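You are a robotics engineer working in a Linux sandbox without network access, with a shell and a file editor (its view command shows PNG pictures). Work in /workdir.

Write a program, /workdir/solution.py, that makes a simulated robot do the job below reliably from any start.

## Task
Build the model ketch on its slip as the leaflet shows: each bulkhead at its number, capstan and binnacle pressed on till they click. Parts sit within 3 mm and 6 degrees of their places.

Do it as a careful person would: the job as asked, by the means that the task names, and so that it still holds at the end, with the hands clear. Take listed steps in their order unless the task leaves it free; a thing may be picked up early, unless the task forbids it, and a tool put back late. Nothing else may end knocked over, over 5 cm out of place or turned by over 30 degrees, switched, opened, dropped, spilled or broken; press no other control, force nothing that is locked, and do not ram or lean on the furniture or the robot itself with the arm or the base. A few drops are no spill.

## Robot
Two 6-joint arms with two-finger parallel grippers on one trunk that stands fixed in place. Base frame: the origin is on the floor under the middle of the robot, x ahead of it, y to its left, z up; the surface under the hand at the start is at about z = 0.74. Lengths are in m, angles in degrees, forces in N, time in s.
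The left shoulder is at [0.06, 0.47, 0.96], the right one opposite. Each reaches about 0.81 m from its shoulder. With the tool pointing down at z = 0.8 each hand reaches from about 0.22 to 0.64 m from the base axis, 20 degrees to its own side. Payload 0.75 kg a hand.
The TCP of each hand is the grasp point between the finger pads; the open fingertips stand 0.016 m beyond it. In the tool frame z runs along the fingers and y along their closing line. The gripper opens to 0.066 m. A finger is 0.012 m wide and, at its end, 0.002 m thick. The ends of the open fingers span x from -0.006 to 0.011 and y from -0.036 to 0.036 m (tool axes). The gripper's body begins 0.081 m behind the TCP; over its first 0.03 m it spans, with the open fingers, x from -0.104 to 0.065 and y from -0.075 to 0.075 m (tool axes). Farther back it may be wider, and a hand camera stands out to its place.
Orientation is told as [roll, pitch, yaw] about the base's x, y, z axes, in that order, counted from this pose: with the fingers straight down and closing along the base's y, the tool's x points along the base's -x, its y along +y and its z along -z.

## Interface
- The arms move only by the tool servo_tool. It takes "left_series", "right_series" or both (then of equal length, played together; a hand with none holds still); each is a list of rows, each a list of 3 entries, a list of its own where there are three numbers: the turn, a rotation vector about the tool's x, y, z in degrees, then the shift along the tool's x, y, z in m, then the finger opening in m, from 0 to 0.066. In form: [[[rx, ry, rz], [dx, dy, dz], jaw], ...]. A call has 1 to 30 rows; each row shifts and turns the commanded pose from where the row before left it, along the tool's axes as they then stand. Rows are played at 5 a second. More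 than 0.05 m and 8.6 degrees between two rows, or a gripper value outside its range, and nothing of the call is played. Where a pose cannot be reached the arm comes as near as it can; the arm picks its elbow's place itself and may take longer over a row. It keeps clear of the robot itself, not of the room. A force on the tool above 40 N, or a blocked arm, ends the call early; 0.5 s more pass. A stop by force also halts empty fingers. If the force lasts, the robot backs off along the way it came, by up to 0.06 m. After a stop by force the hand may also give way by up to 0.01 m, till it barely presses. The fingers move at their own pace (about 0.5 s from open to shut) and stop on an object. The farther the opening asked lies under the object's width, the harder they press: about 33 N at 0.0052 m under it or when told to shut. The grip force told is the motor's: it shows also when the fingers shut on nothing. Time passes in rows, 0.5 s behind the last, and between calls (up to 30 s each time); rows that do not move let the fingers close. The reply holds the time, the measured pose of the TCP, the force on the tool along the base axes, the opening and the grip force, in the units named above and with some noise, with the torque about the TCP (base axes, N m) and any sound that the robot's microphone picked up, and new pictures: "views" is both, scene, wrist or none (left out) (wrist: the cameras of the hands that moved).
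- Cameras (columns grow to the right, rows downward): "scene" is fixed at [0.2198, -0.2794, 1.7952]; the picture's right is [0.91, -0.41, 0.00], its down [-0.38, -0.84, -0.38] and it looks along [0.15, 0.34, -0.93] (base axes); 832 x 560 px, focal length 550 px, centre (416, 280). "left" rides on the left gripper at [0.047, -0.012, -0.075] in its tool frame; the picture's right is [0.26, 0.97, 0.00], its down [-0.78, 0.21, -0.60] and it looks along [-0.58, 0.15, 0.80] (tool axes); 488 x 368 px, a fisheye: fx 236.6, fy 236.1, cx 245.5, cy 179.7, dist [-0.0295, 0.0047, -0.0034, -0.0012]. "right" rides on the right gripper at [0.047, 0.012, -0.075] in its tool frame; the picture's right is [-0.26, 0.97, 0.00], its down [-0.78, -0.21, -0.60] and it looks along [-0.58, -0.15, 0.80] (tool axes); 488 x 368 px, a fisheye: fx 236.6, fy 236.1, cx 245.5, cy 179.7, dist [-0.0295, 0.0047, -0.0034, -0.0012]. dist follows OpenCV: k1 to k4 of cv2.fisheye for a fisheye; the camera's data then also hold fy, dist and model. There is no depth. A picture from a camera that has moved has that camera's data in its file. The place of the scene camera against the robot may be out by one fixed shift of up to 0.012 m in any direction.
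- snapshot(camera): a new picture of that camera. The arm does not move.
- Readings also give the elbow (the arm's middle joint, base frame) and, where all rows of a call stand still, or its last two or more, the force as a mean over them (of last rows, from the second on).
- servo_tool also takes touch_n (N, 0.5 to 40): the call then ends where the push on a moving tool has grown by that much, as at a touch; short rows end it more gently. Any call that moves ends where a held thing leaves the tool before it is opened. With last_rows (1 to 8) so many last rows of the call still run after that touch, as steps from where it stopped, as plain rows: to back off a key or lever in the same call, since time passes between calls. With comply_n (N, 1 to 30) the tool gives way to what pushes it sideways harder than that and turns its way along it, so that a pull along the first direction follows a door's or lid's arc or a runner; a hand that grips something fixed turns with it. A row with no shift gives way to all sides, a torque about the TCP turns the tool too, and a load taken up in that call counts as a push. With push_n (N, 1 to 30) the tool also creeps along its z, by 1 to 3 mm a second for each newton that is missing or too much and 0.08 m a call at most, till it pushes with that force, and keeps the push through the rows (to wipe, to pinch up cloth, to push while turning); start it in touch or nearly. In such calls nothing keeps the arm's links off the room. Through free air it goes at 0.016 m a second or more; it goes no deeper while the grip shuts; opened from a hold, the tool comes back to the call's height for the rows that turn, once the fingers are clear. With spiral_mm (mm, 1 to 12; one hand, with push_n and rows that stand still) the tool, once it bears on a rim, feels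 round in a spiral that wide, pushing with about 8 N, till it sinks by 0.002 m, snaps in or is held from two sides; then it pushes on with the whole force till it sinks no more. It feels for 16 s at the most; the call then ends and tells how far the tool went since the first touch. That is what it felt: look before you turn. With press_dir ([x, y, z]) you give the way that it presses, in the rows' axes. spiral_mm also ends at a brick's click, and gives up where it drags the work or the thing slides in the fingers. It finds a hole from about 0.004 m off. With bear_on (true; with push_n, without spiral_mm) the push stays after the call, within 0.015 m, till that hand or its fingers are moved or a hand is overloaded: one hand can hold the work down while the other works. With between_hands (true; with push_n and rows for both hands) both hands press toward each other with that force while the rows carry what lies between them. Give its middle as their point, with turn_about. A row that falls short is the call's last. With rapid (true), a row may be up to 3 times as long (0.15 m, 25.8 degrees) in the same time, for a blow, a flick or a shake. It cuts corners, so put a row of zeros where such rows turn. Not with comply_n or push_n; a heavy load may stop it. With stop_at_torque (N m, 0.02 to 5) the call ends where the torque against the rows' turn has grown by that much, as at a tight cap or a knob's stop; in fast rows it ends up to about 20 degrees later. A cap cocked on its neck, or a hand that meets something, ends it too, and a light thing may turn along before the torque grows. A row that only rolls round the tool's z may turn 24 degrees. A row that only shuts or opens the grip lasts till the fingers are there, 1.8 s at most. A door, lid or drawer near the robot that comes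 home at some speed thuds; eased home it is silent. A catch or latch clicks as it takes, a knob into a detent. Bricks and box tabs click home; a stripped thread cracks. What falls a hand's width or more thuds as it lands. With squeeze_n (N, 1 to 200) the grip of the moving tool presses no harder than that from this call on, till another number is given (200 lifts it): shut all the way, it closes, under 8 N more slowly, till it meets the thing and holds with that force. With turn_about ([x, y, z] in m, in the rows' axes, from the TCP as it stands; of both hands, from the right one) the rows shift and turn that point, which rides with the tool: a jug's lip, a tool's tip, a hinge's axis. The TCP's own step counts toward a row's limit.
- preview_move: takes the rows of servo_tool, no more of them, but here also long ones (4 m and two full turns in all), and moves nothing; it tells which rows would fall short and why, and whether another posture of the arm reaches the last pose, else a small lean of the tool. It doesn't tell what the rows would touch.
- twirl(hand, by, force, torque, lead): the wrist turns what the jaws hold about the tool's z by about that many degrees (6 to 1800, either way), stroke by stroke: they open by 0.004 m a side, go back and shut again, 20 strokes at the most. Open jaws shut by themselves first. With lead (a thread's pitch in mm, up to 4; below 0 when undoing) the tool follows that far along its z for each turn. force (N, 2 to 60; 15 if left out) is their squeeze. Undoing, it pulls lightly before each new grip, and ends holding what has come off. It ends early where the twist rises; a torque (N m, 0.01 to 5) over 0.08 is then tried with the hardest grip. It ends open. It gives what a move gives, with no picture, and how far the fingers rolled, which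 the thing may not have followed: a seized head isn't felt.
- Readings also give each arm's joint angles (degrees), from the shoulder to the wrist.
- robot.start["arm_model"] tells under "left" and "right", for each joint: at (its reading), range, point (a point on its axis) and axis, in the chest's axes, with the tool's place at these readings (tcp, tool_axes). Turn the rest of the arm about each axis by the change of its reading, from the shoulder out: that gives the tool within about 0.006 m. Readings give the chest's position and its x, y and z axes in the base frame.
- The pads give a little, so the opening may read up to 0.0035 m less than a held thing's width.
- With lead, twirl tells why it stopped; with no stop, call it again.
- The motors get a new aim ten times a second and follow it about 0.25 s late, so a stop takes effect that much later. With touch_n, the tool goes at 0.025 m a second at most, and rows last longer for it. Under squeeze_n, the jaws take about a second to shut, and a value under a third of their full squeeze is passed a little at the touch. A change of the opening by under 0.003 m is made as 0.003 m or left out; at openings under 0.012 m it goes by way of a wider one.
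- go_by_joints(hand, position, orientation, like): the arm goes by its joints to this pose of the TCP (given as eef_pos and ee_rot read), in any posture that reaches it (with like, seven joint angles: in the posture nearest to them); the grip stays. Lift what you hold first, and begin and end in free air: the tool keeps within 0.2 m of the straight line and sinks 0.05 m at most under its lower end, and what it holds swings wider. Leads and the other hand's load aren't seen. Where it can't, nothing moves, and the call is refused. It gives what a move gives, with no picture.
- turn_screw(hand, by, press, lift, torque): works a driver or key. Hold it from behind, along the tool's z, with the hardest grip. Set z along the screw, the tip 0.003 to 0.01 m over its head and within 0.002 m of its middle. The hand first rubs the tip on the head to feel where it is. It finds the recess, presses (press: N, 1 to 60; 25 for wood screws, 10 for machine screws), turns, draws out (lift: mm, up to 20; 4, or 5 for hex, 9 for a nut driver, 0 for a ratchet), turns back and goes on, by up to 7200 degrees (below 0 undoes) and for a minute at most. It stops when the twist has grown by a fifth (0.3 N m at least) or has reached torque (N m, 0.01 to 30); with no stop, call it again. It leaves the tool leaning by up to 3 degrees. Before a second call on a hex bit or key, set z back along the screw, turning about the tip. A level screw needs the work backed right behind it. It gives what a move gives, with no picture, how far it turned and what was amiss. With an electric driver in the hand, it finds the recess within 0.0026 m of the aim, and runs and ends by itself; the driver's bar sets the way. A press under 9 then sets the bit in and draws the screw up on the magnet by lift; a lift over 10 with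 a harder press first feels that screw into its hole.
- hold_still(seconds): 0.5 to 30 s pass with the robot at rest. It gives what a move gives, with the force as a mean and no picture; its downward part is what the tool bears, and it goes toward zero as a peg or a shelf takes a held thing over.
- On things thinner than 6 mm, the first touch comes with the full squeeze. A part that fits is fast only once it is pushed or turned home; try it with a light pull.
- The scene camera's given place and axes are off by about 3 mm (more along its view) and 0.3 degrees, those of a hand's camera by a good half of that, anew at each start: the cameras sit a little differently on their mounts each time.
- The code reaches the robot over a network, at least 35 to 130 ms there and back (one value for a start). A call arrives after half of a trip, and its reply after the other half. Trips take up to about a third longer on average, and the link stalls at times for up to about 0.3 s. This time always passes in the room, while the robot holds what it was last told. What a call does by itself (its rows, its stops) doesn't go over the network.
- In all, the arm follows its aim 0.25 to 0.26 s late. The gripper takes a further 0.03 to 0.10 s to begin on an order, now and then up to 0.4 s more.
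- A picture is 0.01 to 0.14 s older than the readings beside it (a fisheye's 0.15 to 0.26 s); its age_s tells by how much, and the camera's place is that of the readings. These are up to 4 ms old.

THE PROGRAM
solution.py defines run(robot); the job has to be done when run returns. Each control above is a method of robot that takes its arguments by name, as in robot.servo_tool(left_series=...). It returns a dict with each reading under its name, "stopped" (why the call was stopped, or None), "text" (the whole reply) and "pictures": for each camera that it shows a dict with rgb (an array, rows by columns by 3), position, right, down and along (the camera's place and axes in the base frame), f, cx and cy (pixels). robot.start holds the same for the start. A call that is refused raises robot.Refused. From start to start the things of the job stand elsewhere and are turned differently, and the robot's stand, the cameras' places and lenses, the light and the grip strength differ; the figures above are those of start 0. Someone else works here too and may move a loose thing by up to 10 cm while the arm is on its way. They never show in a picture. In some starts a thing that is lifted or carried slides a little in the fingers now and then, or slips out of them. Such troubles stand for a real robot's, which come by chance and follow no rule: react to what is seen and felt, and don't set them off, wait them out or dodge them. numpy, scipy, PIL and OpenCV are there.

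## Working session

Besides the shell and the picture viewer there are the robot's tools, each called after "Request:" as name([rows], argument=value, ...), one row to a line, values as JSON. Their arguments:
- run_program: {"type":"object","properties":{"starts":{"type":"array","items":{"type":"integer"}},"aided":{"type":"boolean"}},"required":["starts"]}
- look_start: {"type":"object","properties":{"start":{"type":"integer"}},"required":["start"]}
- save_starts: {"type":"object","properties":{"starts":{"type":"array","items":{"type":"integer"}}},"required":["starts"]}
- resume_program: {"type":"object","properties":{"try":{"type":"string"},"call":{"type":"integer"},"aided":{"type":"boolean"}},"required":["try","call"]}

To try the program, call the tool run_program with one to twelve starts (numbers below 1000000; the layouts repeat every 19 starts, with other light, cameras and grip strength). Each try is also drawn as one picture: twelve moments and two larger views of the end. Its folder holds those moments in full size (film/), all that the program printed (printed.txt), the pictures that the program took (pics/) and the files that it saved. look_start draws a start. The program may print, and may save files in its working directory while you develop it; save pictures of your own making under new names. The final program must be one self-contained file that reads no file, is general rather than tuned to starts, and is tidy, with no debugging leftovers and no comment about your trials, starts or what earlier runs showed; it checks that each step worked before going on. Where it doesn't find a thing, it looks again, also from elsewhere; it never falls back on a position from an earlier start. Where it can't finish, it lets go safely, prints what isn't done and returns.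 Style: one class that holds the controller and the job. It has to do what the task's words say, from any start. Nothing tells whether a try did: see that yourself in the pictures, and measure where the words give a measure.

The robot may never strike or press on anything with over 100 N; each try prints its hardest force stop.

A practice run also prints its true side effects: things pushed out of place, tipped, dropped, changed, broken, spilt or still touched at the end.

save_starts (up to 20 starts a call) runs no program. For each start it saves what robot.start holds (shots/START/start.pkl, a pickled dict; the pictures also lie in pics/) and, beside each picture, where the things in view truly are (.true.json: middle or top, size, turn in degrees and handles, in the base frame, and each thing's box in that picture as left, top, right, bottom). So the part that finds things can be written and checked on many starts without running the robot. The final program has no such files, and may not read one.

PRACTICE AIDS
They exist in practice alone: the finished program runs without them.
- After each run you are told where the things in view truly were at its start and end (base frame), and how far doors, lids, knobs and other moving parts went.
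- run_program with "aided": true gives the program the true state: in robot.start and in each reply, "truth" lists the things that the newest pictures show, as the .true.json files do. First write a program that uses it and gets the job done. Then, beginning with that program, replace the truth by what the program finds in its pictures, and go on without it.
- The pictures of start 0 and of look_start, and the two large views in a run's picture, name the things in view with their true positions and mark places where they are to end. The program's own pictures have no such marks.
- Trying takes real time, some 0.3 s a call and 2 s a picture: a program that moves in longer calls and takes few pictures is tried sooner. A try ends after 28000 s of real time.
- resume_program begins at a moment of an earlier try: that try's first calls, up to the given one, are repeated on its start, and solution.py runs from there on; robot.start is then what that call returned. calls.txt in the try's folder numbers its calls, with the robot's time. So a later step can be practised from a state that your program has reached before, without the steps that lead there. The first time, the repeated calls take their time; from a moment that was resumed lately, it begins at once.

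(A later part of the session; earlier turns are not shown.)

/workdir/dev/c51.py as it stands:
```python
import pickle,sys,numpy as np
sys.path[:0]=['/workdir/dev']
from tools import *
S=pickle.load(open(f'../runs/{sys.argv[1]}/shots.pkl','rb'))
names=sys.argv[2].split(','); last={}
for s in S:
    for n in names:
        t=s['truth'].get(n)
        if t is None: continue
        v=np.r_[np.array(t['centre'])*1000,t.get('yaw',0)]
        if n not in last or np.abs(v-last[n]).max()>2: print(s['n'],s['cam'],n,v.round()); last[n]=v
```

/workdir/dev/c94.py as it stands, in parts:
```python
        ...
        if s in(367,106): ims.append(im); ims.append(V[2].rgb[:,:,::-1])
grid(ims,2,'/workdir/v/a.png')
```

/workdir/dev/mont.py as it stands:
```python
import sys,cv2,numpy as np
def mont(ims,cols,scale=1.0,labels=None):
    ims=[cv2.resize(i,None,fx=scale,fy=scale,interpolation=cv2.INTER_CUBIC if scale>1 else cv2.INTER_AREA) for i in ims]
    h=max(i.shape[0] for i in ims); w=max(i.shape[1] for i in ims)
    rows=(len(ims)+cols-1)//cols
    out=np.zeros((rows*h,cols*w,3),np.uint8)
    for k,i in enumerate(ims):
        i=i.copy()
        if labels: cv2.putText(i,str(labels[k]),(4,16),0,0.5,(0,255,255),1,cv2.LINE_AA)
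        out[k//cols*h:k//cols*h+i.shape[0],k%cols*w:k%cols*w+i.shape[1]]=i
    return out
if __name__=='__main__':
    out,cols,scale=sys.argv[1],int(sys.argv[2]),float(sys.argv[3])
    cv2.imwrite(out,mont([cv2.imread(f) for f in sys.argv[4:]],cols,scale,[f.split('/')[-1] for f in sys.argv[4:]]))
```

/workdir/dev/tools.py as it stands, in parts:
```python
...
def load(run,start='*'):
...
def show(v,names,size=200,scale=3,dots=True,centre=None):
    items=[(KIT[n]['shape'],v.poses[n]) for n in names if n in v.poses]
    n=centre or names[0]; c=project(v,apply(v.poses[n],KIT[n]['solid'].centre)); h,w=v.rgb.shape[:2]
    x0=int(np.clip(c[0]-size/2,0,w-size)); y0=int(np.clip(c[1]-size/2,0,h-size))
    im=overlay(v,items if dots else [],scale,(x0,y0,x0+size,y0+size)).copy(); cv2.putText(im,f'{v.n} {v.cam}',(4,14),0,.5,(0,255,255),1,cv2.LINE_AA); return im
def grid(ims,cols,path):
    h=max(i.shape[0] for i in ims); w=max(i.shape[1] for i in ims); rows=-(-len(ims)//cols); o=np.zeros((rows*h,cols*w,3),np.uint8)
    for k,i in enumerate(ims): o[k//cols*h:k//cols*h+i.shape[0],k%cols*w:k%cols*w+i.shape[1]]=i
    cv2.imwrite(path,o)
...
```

```bash
cd /workdir && cut -c1-200 runs/047_start322/log.txt | awk -F'[][]' '$2>=455' | head -60; grep -v "^\[[0-9]*\]    see" runs/047_start322/steps.txt | awk -F'[][]' '$2>=485 && $2<=546' | cut -c1-150 | head -70
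```

```text
[455] MOUNTED bulkhead 7 [-0.  -0.   0.2] [ 0.1 -0.1  0. ] sim 714 cpu 91 rss 415
[461] review 6 []
[461] == checkpoint review461
[461] == checkpoint deck
[461] plan_carry deck -> [[right 0 13] 2.72] 0.1s
[461] plan_stand slip list -> (0.338 0.061 0.740 y-83 t0) 1.8s
[461] drag slip (0.338 0.061 0.740 y-83 t0)
[476] plan_carry deck -> [[right 0 9] 1.63] 0.2s
[476] plan_stand slip list -> None 0.9s
[517] feel True 5 [-0.6 -0.7  9. ] q3 74
[529] press_on deck
[529] plan_press deck -> [left (0.018 -0.001 0.033 y80 t0)] 0.1s
[547] TROUBLE RuntimeError('the slip is not where it was')
[550] verify slip
[563] verify slip
[575] verify slip
[580] TROUBLE LookupError('the slip is nowhere to be seen')
[583] verify slip
[595] verify slip
[607] verify slip
[612] TROUBLE LookupError('the slip is nowhere to be seen')
[612] FAILED deck [0.6 0.2 8.3] [ 3.3 -5.   0.1] sim 1073 cpu 178 rss 415
[612] home slip [-93.    3.8  29.2] [-4.2 -1.7 -0.1]
[614] verify slip
[625] verify slip
[634] verify slip
[642] verify slip
[647] TROUBLE LookupError('the slip is nowhere to be seen')
[648] UNDONE ['the deck is not in its place', 'the capstan is not in its place', 'the binnacle is not in its place', 'the cabin is not in its place', 'the dinghy is not in its place', 'the short mast 
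[648] calls 648 pictures 134 sim 1190 real 1294 cpu 216 rss 415
[485] plan_fit right deck arr -> (0.000 0.000 0.000 y0 t0) 0.0s
[485] fit right deck (0.000 0.000 0.000 y0 t0)
[485] travel right (0.346 0.038 0.901 y91 t25)
[485] travel left arr
[487] travel left arr
[490] see_held right deck [rec rec]
[490] plan_fit right deck arr -> (0.000 0.000 0.000 y0 t0) 0.0s
[490] close_in right deck (0.345 0.063 0.826 y-89 t0) 0.02
[492]       step [-1.6 -3.  28.8] [-0.7  0.1  0.1] lag -4.9 F [-5.5, -8.0, 2.0] w 29.2
[493]       step [-0.1 -1.5 23.9] [-0.8  0.2  0.2] lag -6.2 F [-8.4, -14.2, -0.2] w 29.2
[494]       step [-0.7 -1.4 20.5] [-1.   0.4  0.2] lag -7.0 F [-9.4, -13.8, 0.4] w 29.2
[495]       step [ 0.5  0.8 20.2] [-0.8  0.3  0.2] lag -6.3 F [-8.7, -13.9, -0.6] w 29.2
[496]       step [ 0.6  1.1 20.2] [-0.8  0.3  0.2] lag -5.6 F [-6.9, -9.3, 1.2] w 29.2
[497]       step [ 1.1  1.8 20.5] [-0.6  0.2  0.1] lag -4.6 F [-2.2, -3.7, 2.2] w 29.2
[498]       step [ 1.   1.9 20.1] [-0.6  0.2  0. ] lag -4.0 F [-2.2, -5.1, 2.5] w 29.2
[499]       step [ 1.1  1.9 20.1] [-0.5  0.2  0.1] lag -3.4 F [-2.8, -4.0, 2.8] w 29.2
[500]       step [ 1.4  2.1 20. ] [-0.5  0.1  0.1] lag -2.9 F [-0.3, 0.8, 3.5] w 29.2
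[501]       step [ 1.4  2.6 19.5] [-0.3  0.1  0.1] lag -3.1 F [3.9, 4.2, 3.2] w 29.2
[503] see_held right deck [rec rec]
[503] plan_fit right deck arr -> (0.000 0.000 0.000 y0 t0) 0.0s
[503] close_in right deck (0.345 0.064 0.826 y-89 t0) 0.02
[505]       step [-0.2 -0.4 33.2] [-0.1 -0.1  0.2] lag -0.8 F [2.7, 2.9, 4.2] w 29.2
[506]       step [-0.2 -0.4 30.2] [-0.1 -0.1  0.2] lag -0.3 F [3.0, 2.7, 4.1] w 29.2
[507]       step [ 0.4 -0.8 26.7] [-0.1 -0.1  0.2] lag -0.3 F [3.5, 3.7, 3.7] w 29.2
[508]       step [ 0.4  0.2 22.9] [-0.1 -0.1  0.3] lag -0.6 F [2.6, 2.6, 3.8] w 29.2
[509]       step [ 0.2 -0.2 20.2] [-0.1 -0.1  0.2] lag -0.8 F [3.0, 3.6, 4.5] w 29.2
[510]       step [-0.6  0.2 19.5] [-0.1 -0.1  0.3] lag -0.8 F [2.6, 2.3, 3.7] w 29.2
[512] see_held right deck [rec rec]
[513]       step [-0.7 -0.4 17.4] [-0.1 -0.1  0.2] lag -0.5 F [2.2, 3.1, 4.4] w 29.2
[514]       step [-0.8 -0.6 15.5] [-0.3  0.   0.2] lag -2.1 F [-5.5, -5.8, 2.8] w 29.2
[515]       step [-0.8 -0.8 14.7] [-0.3  0.   0.2] lag -0.4 F [-5.4, -10.3, 4.8] w 29.2
[516]       step [-0.5 -0.6 11.9] [-0.3  0.   0.3] lag -0.7 F [-4.0, -7.8, 3.1] w 29.2
[517]       step [-0.6 -0.7  9. ] [-0.4  0.1  0.3] lag -1.2 F [-3.1, -6.0, 4.3] w 29.2
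[517] feel True 5 [-0.6 -0.7  9. ] q3 74
[518]       step [-0.3 -0.6  8.7] [-0.3  0.1  0.4] lag 1.8 F [-3.3, -5.4, 7.4] w 29.2
[519]       step [ 0.1 -0.3  7.8] [-0.3  0.1  0.3] lag 4.0 F [-8.1, -12.8, 8.9] w 29.2
[520]       step [0.7 0.3 7.8] [-0.1  0.   0.2] lag 6.0 F [-2.7, -8.1, 13.7] w 29.2
[521]       step [0.9 0.3 7.6] [0.  0.  0.2] lag 8.0 F [-5.2, -11.4, 15.2] w 29.2
[522]       step [1.5 1.6 7.8] [ 0.3 -0.1  0.2] lag 10.1 F [-2.2, -7.8, 17.2] w 29.2
[522] push_home right deck
[523]       press [ 0.1  0.2 -0.3] [ 0.  -0.2  0. ] lag 16.1 F [0.4, -3.8, 19.8] w 29.2
[524] let_go right slip
[525] withdraw right
[527] check_seat deck left right
[529] press_on deck
[529] plan_press deck -> [left (0.018 -0.001 0.033 y80 t0)] 0.1s
[529] travel left (0.341 0.046 0.916 y-9 t6)
[529] travel right arr
[535]       step [ 0.6 -0.8 10.1] [-0.   0.1 -0.2] lag -0.1 F [1.4, -2.1, 4.1] w 0.0
[536]       step [-0.1 -1.   6.2] [-0.1 -0.  -0.2] lag -0.0 F [1.5, -2.1, 3.7] w 0.0
[537]       step [-0.1 -1.3  2.1] [-0.1 -0.  -0.3] lag -0.5 F [0.9, -2.3, 3.9] w 0.0
[538]       step [ 0.5 -1.4  0.7] [-0.1 -0.1 -0.3] lag 2.1 F [2.6, -3.4, 10.1] w 0.0
[539]       step [ 0.9 -1.5  0.8] [-0.4 -0.3 -0.4] lag 6.1 F [2.8, -6.1, 16.6] w 0.0
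[540]       step [ 1.3 -2.6  0.7] [-0.7 -0.6 -0.4] lag 10.0 F [3.1, -4.8, 19.5] w 0.0
[541]       press [-0.8  1.1 -7.1] [0.3 0.4 0.1] lag 7.2 F [1.3, -0.6, 14.6] w 0.0
[543] withdraw left
[546] check_seat deck left
```

View /workdir/runs/047_start322/film.png

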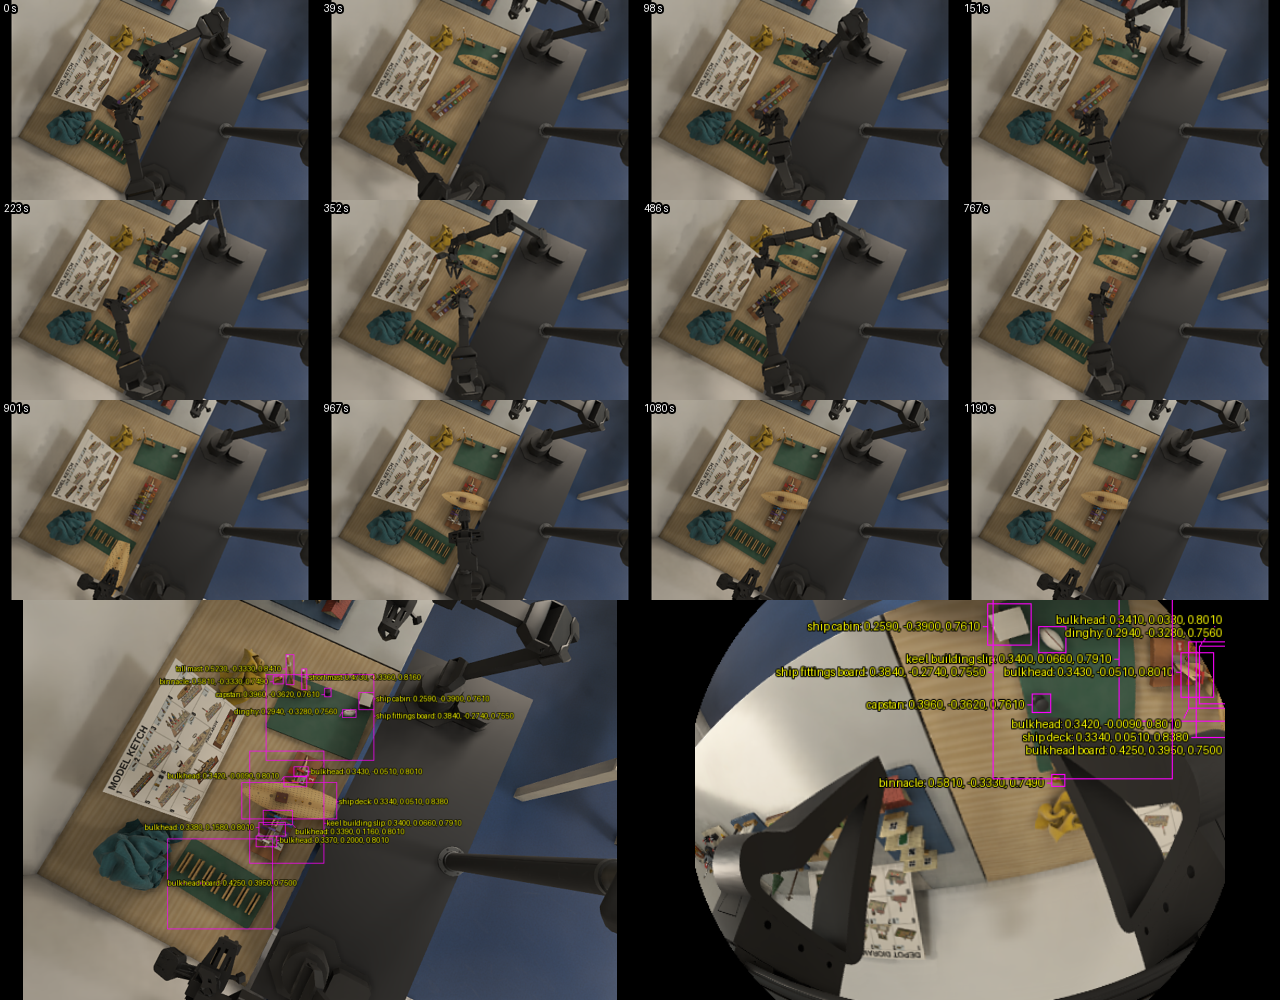

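```bash
cd /workdir/dev && python3 c51.py 047_start322 "deck" | tail -12 | cut -c1-200; cat > c98.py <<'E'
from tools import *
V=[v for v in load(47,322) if 525<=v.n<=552]
print([(v.n,v.cam) for v in V])
ims=[]
for v in V[:6]:
    im=cv2.resize(v.rgb[:,:,::-1],(610,460)).copy(); cv2.putText(im,f'{v.n} {v.cam}',(4,14),0,.5,(0,255,255),1,cv2.LINE_AA); ims.append(im)
grid(ims,3,'/workdir/v/a.png')
E
python3 c98.py; awk -F'[][]' '$2>=526 && $2<=549' ../runs/047_start322/steps.txt | grep "see " | cut -c1-120; sed -n '538,550p' ../runs/047_start322/calls.txt
```

```text
5 scene deck [ 378. -227.  760.    4.]
489 left deck [337.  66. 884. -89.]
502 left deck [340.  71. 858. -88.]
511 left deck [338.  68. 857. -88.]
528 left deck [338.  70. 847. -88.]
547 left deck [337.  62. 885. -91.]
550 scene deck [ 270.  452. 1036.   99.]
552 left deck [290.  11. 867.  61.]
555 left deck [319.  52. 847.  15.]
600 left deck [340.  68. 867.   1.]
602 left deck [334.  51. 838.  15.]
[(528, 'left'), (529, 'right'), (533, 'left'), (547, 'left'), (550, 'scene'), (552, 'left')]
[529]    see left slip 0.62/144 ok 1.6mm 0.1deg
[529]    see left deck 0.71/193 ok 1.8mm 6.3deg
[529]    see right slip 0.32/37 BAD 0.2mm 0.1deg
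[529]    see right deck 0.86/183 ok 0.7mm 0.5deg
[529]    see left deck 0.68/201 ok 5.8mm 5.2deg
[529]    see right deck 0.86/188 ok 2.2mm 0.9deg
[533]    see left slip 0.60/63 ok 0.8mm 0.3deg
[533]    see left deck 0.85/261 ok 1.4mm 0.4deg
[547]    see left slip 0.42/53 BAD 1.0mm 0.2deg
[547]    see left deck 0.25/251 BAD 2.2mm 0.3deg
[547]    see left slip 0.47/56 BAD 2.3mm 0.2deg
[547]    see left deck 0.26/250 BAD 18.0mm 2.5deg
538 874.1 s servo_tool
539 874.8 s servo_tool
540 875.6 s servo_tool
541 876.5 s servo_tool
542 877.3 s servo_tool
543 878.2 s servo_tool
544 884.0 s servo_tool
545 886.3 s servo_tool
546 892.1 s servo_tool
547 892.1 s snapshot
548 893.8 s go_by_joints
549 900.6 s servo_tool
550 900.6 s snapshot
```

View /workdir/v/a.png

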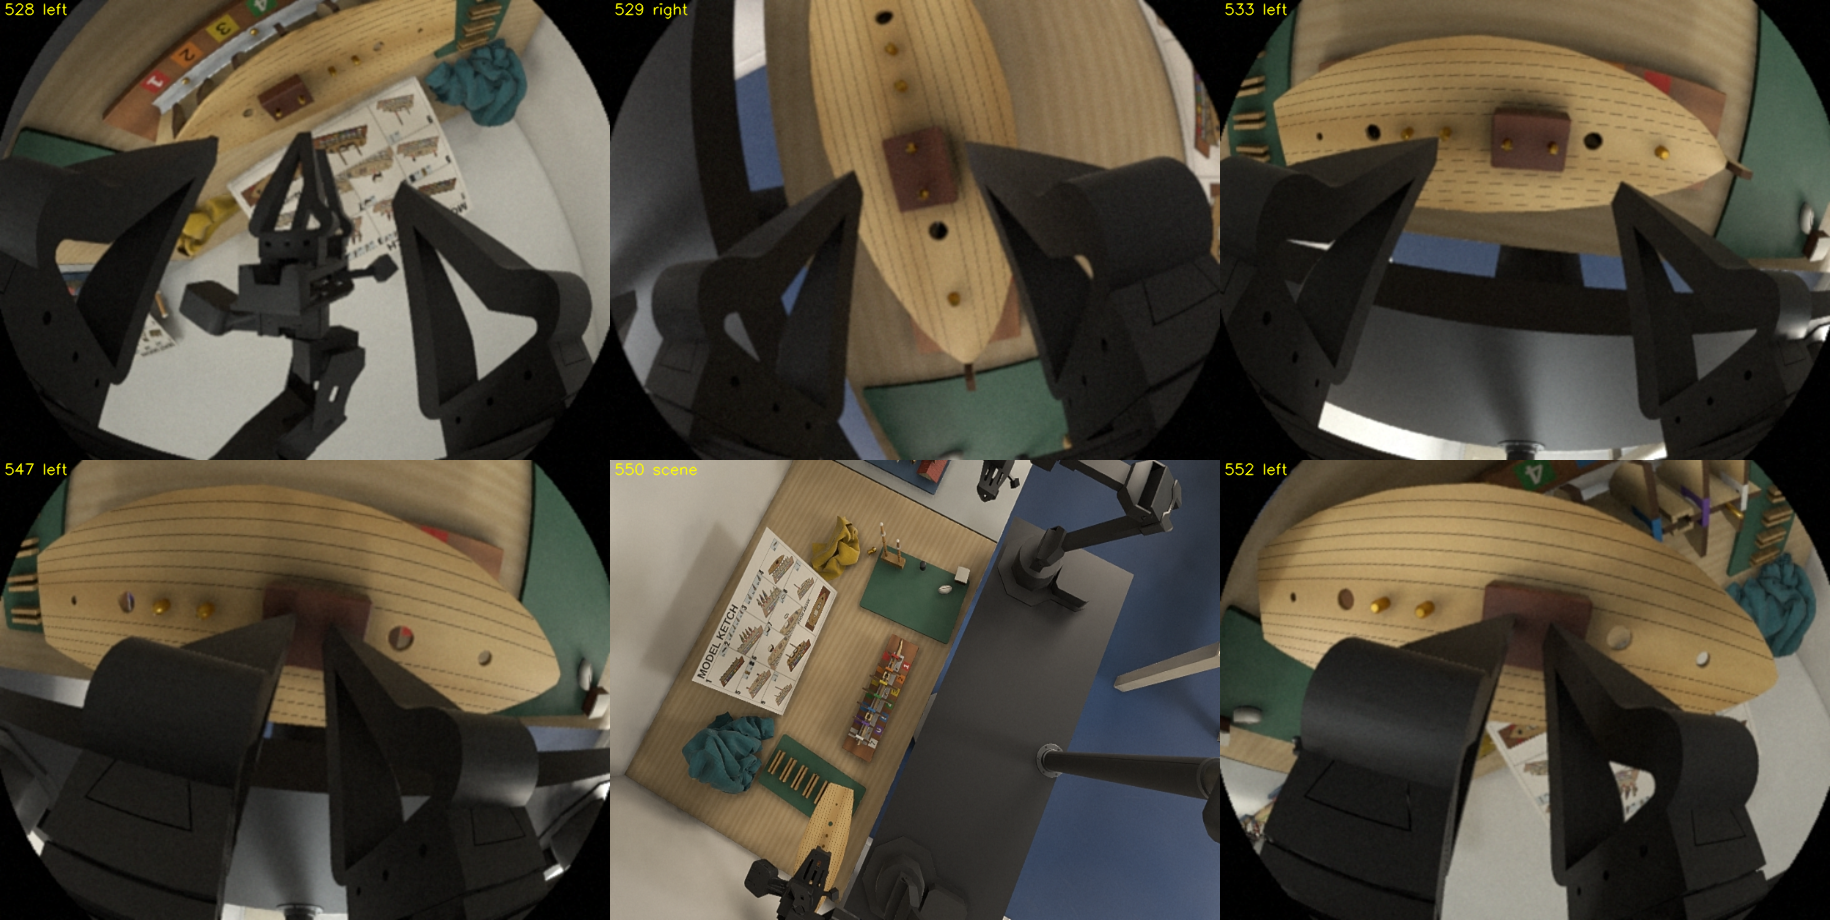

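```bash
cd /workdir && cut -c1-170 runs/047_start304/log.txt | awk -F'[][]' '$2>=666 && $2<=794' | head -60; cd dev; python3 c51.py 047_start304 "dinghy" | tail -16; python3 c51.py 047_start304 "tall mast" | tail -5; cat > c98.py <<'E'
from tools import *
V=[v for v in load(47,304) if 666<=v.n<=770]
print([(v.n,v.cam) for v in V])
ims=[]
for v in V[:12]:
    im=cv2.resize(v.rgb[:,:,::-1],(450,340)).copy(); cv2.putText(im,f'{v.n} {v.cam}',(4,14),0,.5,(0,255,255),1,cv2.LINE_AA); ims.append(im)
grid(ims,4,'/workdir/v/a.png')
E
python3 c98.py
```

```text
[669] feel True 5 [-0.4 -0.2  4.7] q3 56
[679] MOUNTED cabin [-0.  -0.  -0.3] [ 0.2 -0.3 -0. ] sim 1039 cpu 151 rss 413
[679] == checkpoint dinghy
[679] plan_carry dinghy -> [None inf] 0.1s
[679] plan_pick dinghy -> [None inf] 4.5s
[679] plan_clearing dinghy -> [tall mast [right 11 49]] 0.2s
[680] == checkpoint stuck680
[680] TROUBLE RuntimeError('no free way for the right arm')
[680] plan_carry dinghy -> [None inf] 0.1s
[680] plan_pick dinghy -> [None inf] 4.3s
[680] plan_clearing dinghy -> [tall mast [right 0 51]] 0.2s
[694] set_aside right
[694] plan_relay right tall mast (0.012 0.000 0.075 y0 t65) 0.01 arr -> [(0.310 -0.124 0.756 y120 t90) 2.51] 3.1s
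[694] put_down right tall mast (0.310 -0.124 0.756 y120 t90)
[706] plan_carry dinghy -> [None inf] 0.2s
[706] plan_pick dinghy -> [[right 1 41 (0.000 0.000 0.000 y0 t0)] 1.14] 1.8s
[715] TROUBLE RuntimeError('the fingers missed the dinghy')
[721] examine rec dinghy rec (0.646 -0.248 0.750 y-159 t0)
[726] found dinghy (0.658 -0.249 0.740 y28 t1) [ 3.7  8.1 -0.2] 4s
[726] plan_carry dinghy -> [[right 1 77] 5.85] 0.2s
[733] REPLY servo_tool stopped in row 2 (right hand): the held thing left the tool; the commanded pose is now the measured one ['stopped in row 2 (right hand): the held t
[733] TROUBLE RuntimeError('the right arm stopped short: stopped in row 2 (right hand): the held thing left the tool; the commanded pose is now the measured one')
[736] plan_carry dinghy -> [[right 0 77] 6.23] 0.2s
[736] plan_pick dinghy -> [[right 0 77 (0.000 0.000 0.000 y0 t0)] 3.24] 1.8s
[745] REPLY servo_tool stopped in row 2 (right hand): the held thing left the tool; the commanded pose is now the measured one ['stopped in row 2 (right hand): the held t
[745] TROUBLE RuntimeError('the right arm stopped short: stopped in row 2 (right hand): the held thing left the tool; the commanded pose is now the measured one')
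[748] plan_carry dinghy -> [None inf] 0.2s
[748] plan_pick dinghy -> [[right 0 79 (-0.001 0.003 -0.001 y17 t21)] 7.26] 2.9s
[748] plan_clearing dinghy -> None 0.1s
[760] TROUBLE RuntimeError('the fingers missed the dinghy')
[769] examine rec dinghy rec (0.669 -0.239 0.750 y-12 t0)
[774] examine rec dinghy rec (0.681 -0.238 0.750 y-154 t0)
[780] examine rec dinghy rec (0.668 -0.254 0.766 y79 t0)
[784] found dinghy (0.692 -0.237 0.752 y-161 t11) [ 3.7  9.7 -4. ] 11s
[784] plan_carry dinghy -> [None inf] 0.0s
[784] plan_pick dinghy -> [None inf] 1.2s
[784] plan_clearing dinghy -> None 0.1s
[784] TROUBLE LookupError('no way to take the dinghy')
[789] examine rec dinghy rec (0.669 -0.240 0.766 y4 t0)
[794] found dinghy (0.691 -0.234 0.741 y20 t3) [ 3.1 10.1  1. ] 4s
[794] plan_carry dinghy -> [None inf] 0.1s
[794] plan_pick dinghy -> [None inf] 2.2s
[794] plan_clearing dinghy -> None 0.1s
[794] TROUBLE LookupError('no way to take the dinghy')
[794] FAILED dinghy [ 364.9 -307.8 -103.1] [  3.    1.5 -74.2] sim 1373 cpu 300 rss 433
[794] home slip [-226.   -10.9    0.4] [-1.3  3.1  0. ]
[794] plan_tow (0.551 0.102 0.740 y-87 t0) -> [left (-0.160 0.000 0.055 y-0 t42) arr] 0.1s
5 scene dinghy [ 629. -266.  753.  -90.]
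721 scene dinghy [ 654. -257.  748. -151.]
740 right dinghy [ 665. -254.  748. -150.]
752 right dinghy [ 671. -251.  748. -147.]
766 scene dinghy [ 688. -245.  748. -161.]
5 scene tall mast [ 590. -308.  841.  -90.]
710 right tall mast [ 354. -210.  755. -156.]
[(678, 'left'), (679, 'right'), (684, 'right'), (710, 'right'), (721, 'scene'), (724, 'right'), (726, 'right'), (728, 'right'), (740, 'right'), (752, 'right'), (766, 'scene'), (769, 'right')]
```

View /workdir/v/a.png

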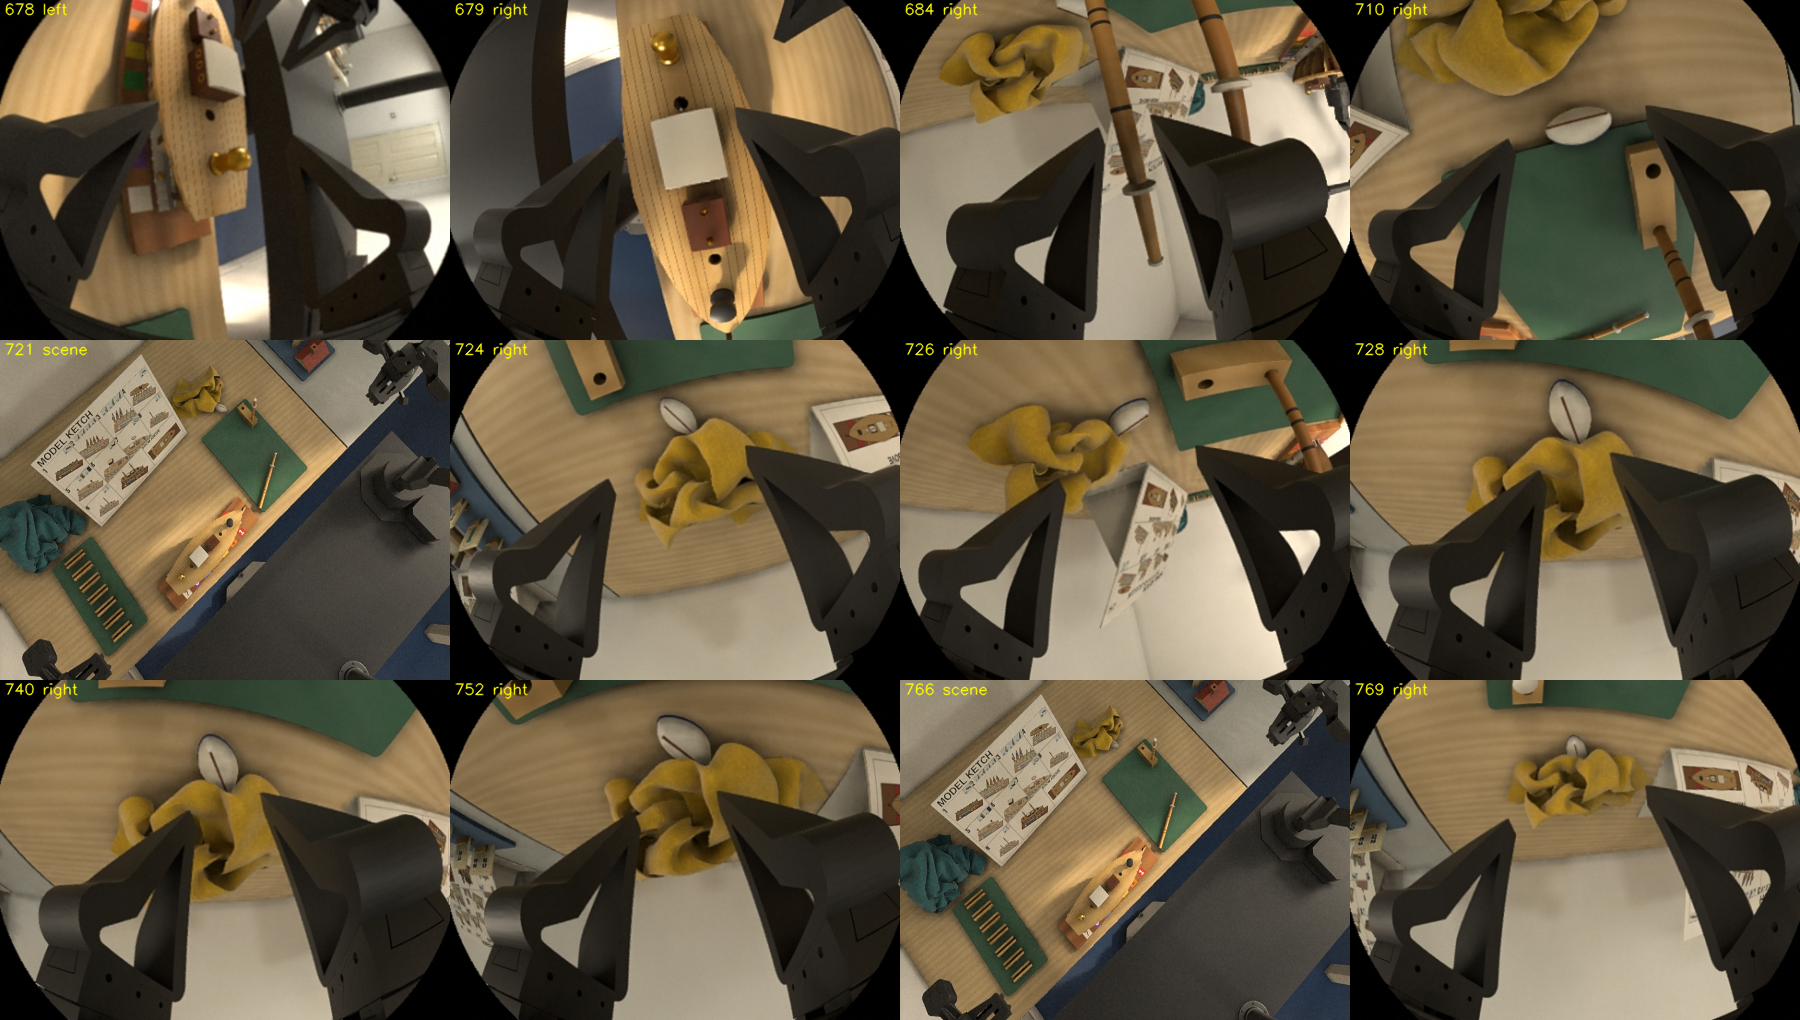

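```bash
cd /workdir && ls && wc -l dev/src/*.py src/*.py 2>/dev/null
```

```text
bak
dev
pics
runs
shots
solution.py
src
start0
v
   126 src/arm.py
   253 src/find.py
   116 src/fit.py
   361 src/geo.py
   425 src/job.py
   246 src/kit.py
     5 src/main.py
   264 src/move.py
   304 src/plan.py
   204 src/seek.py
   168 src/world.py
  2472 total
```

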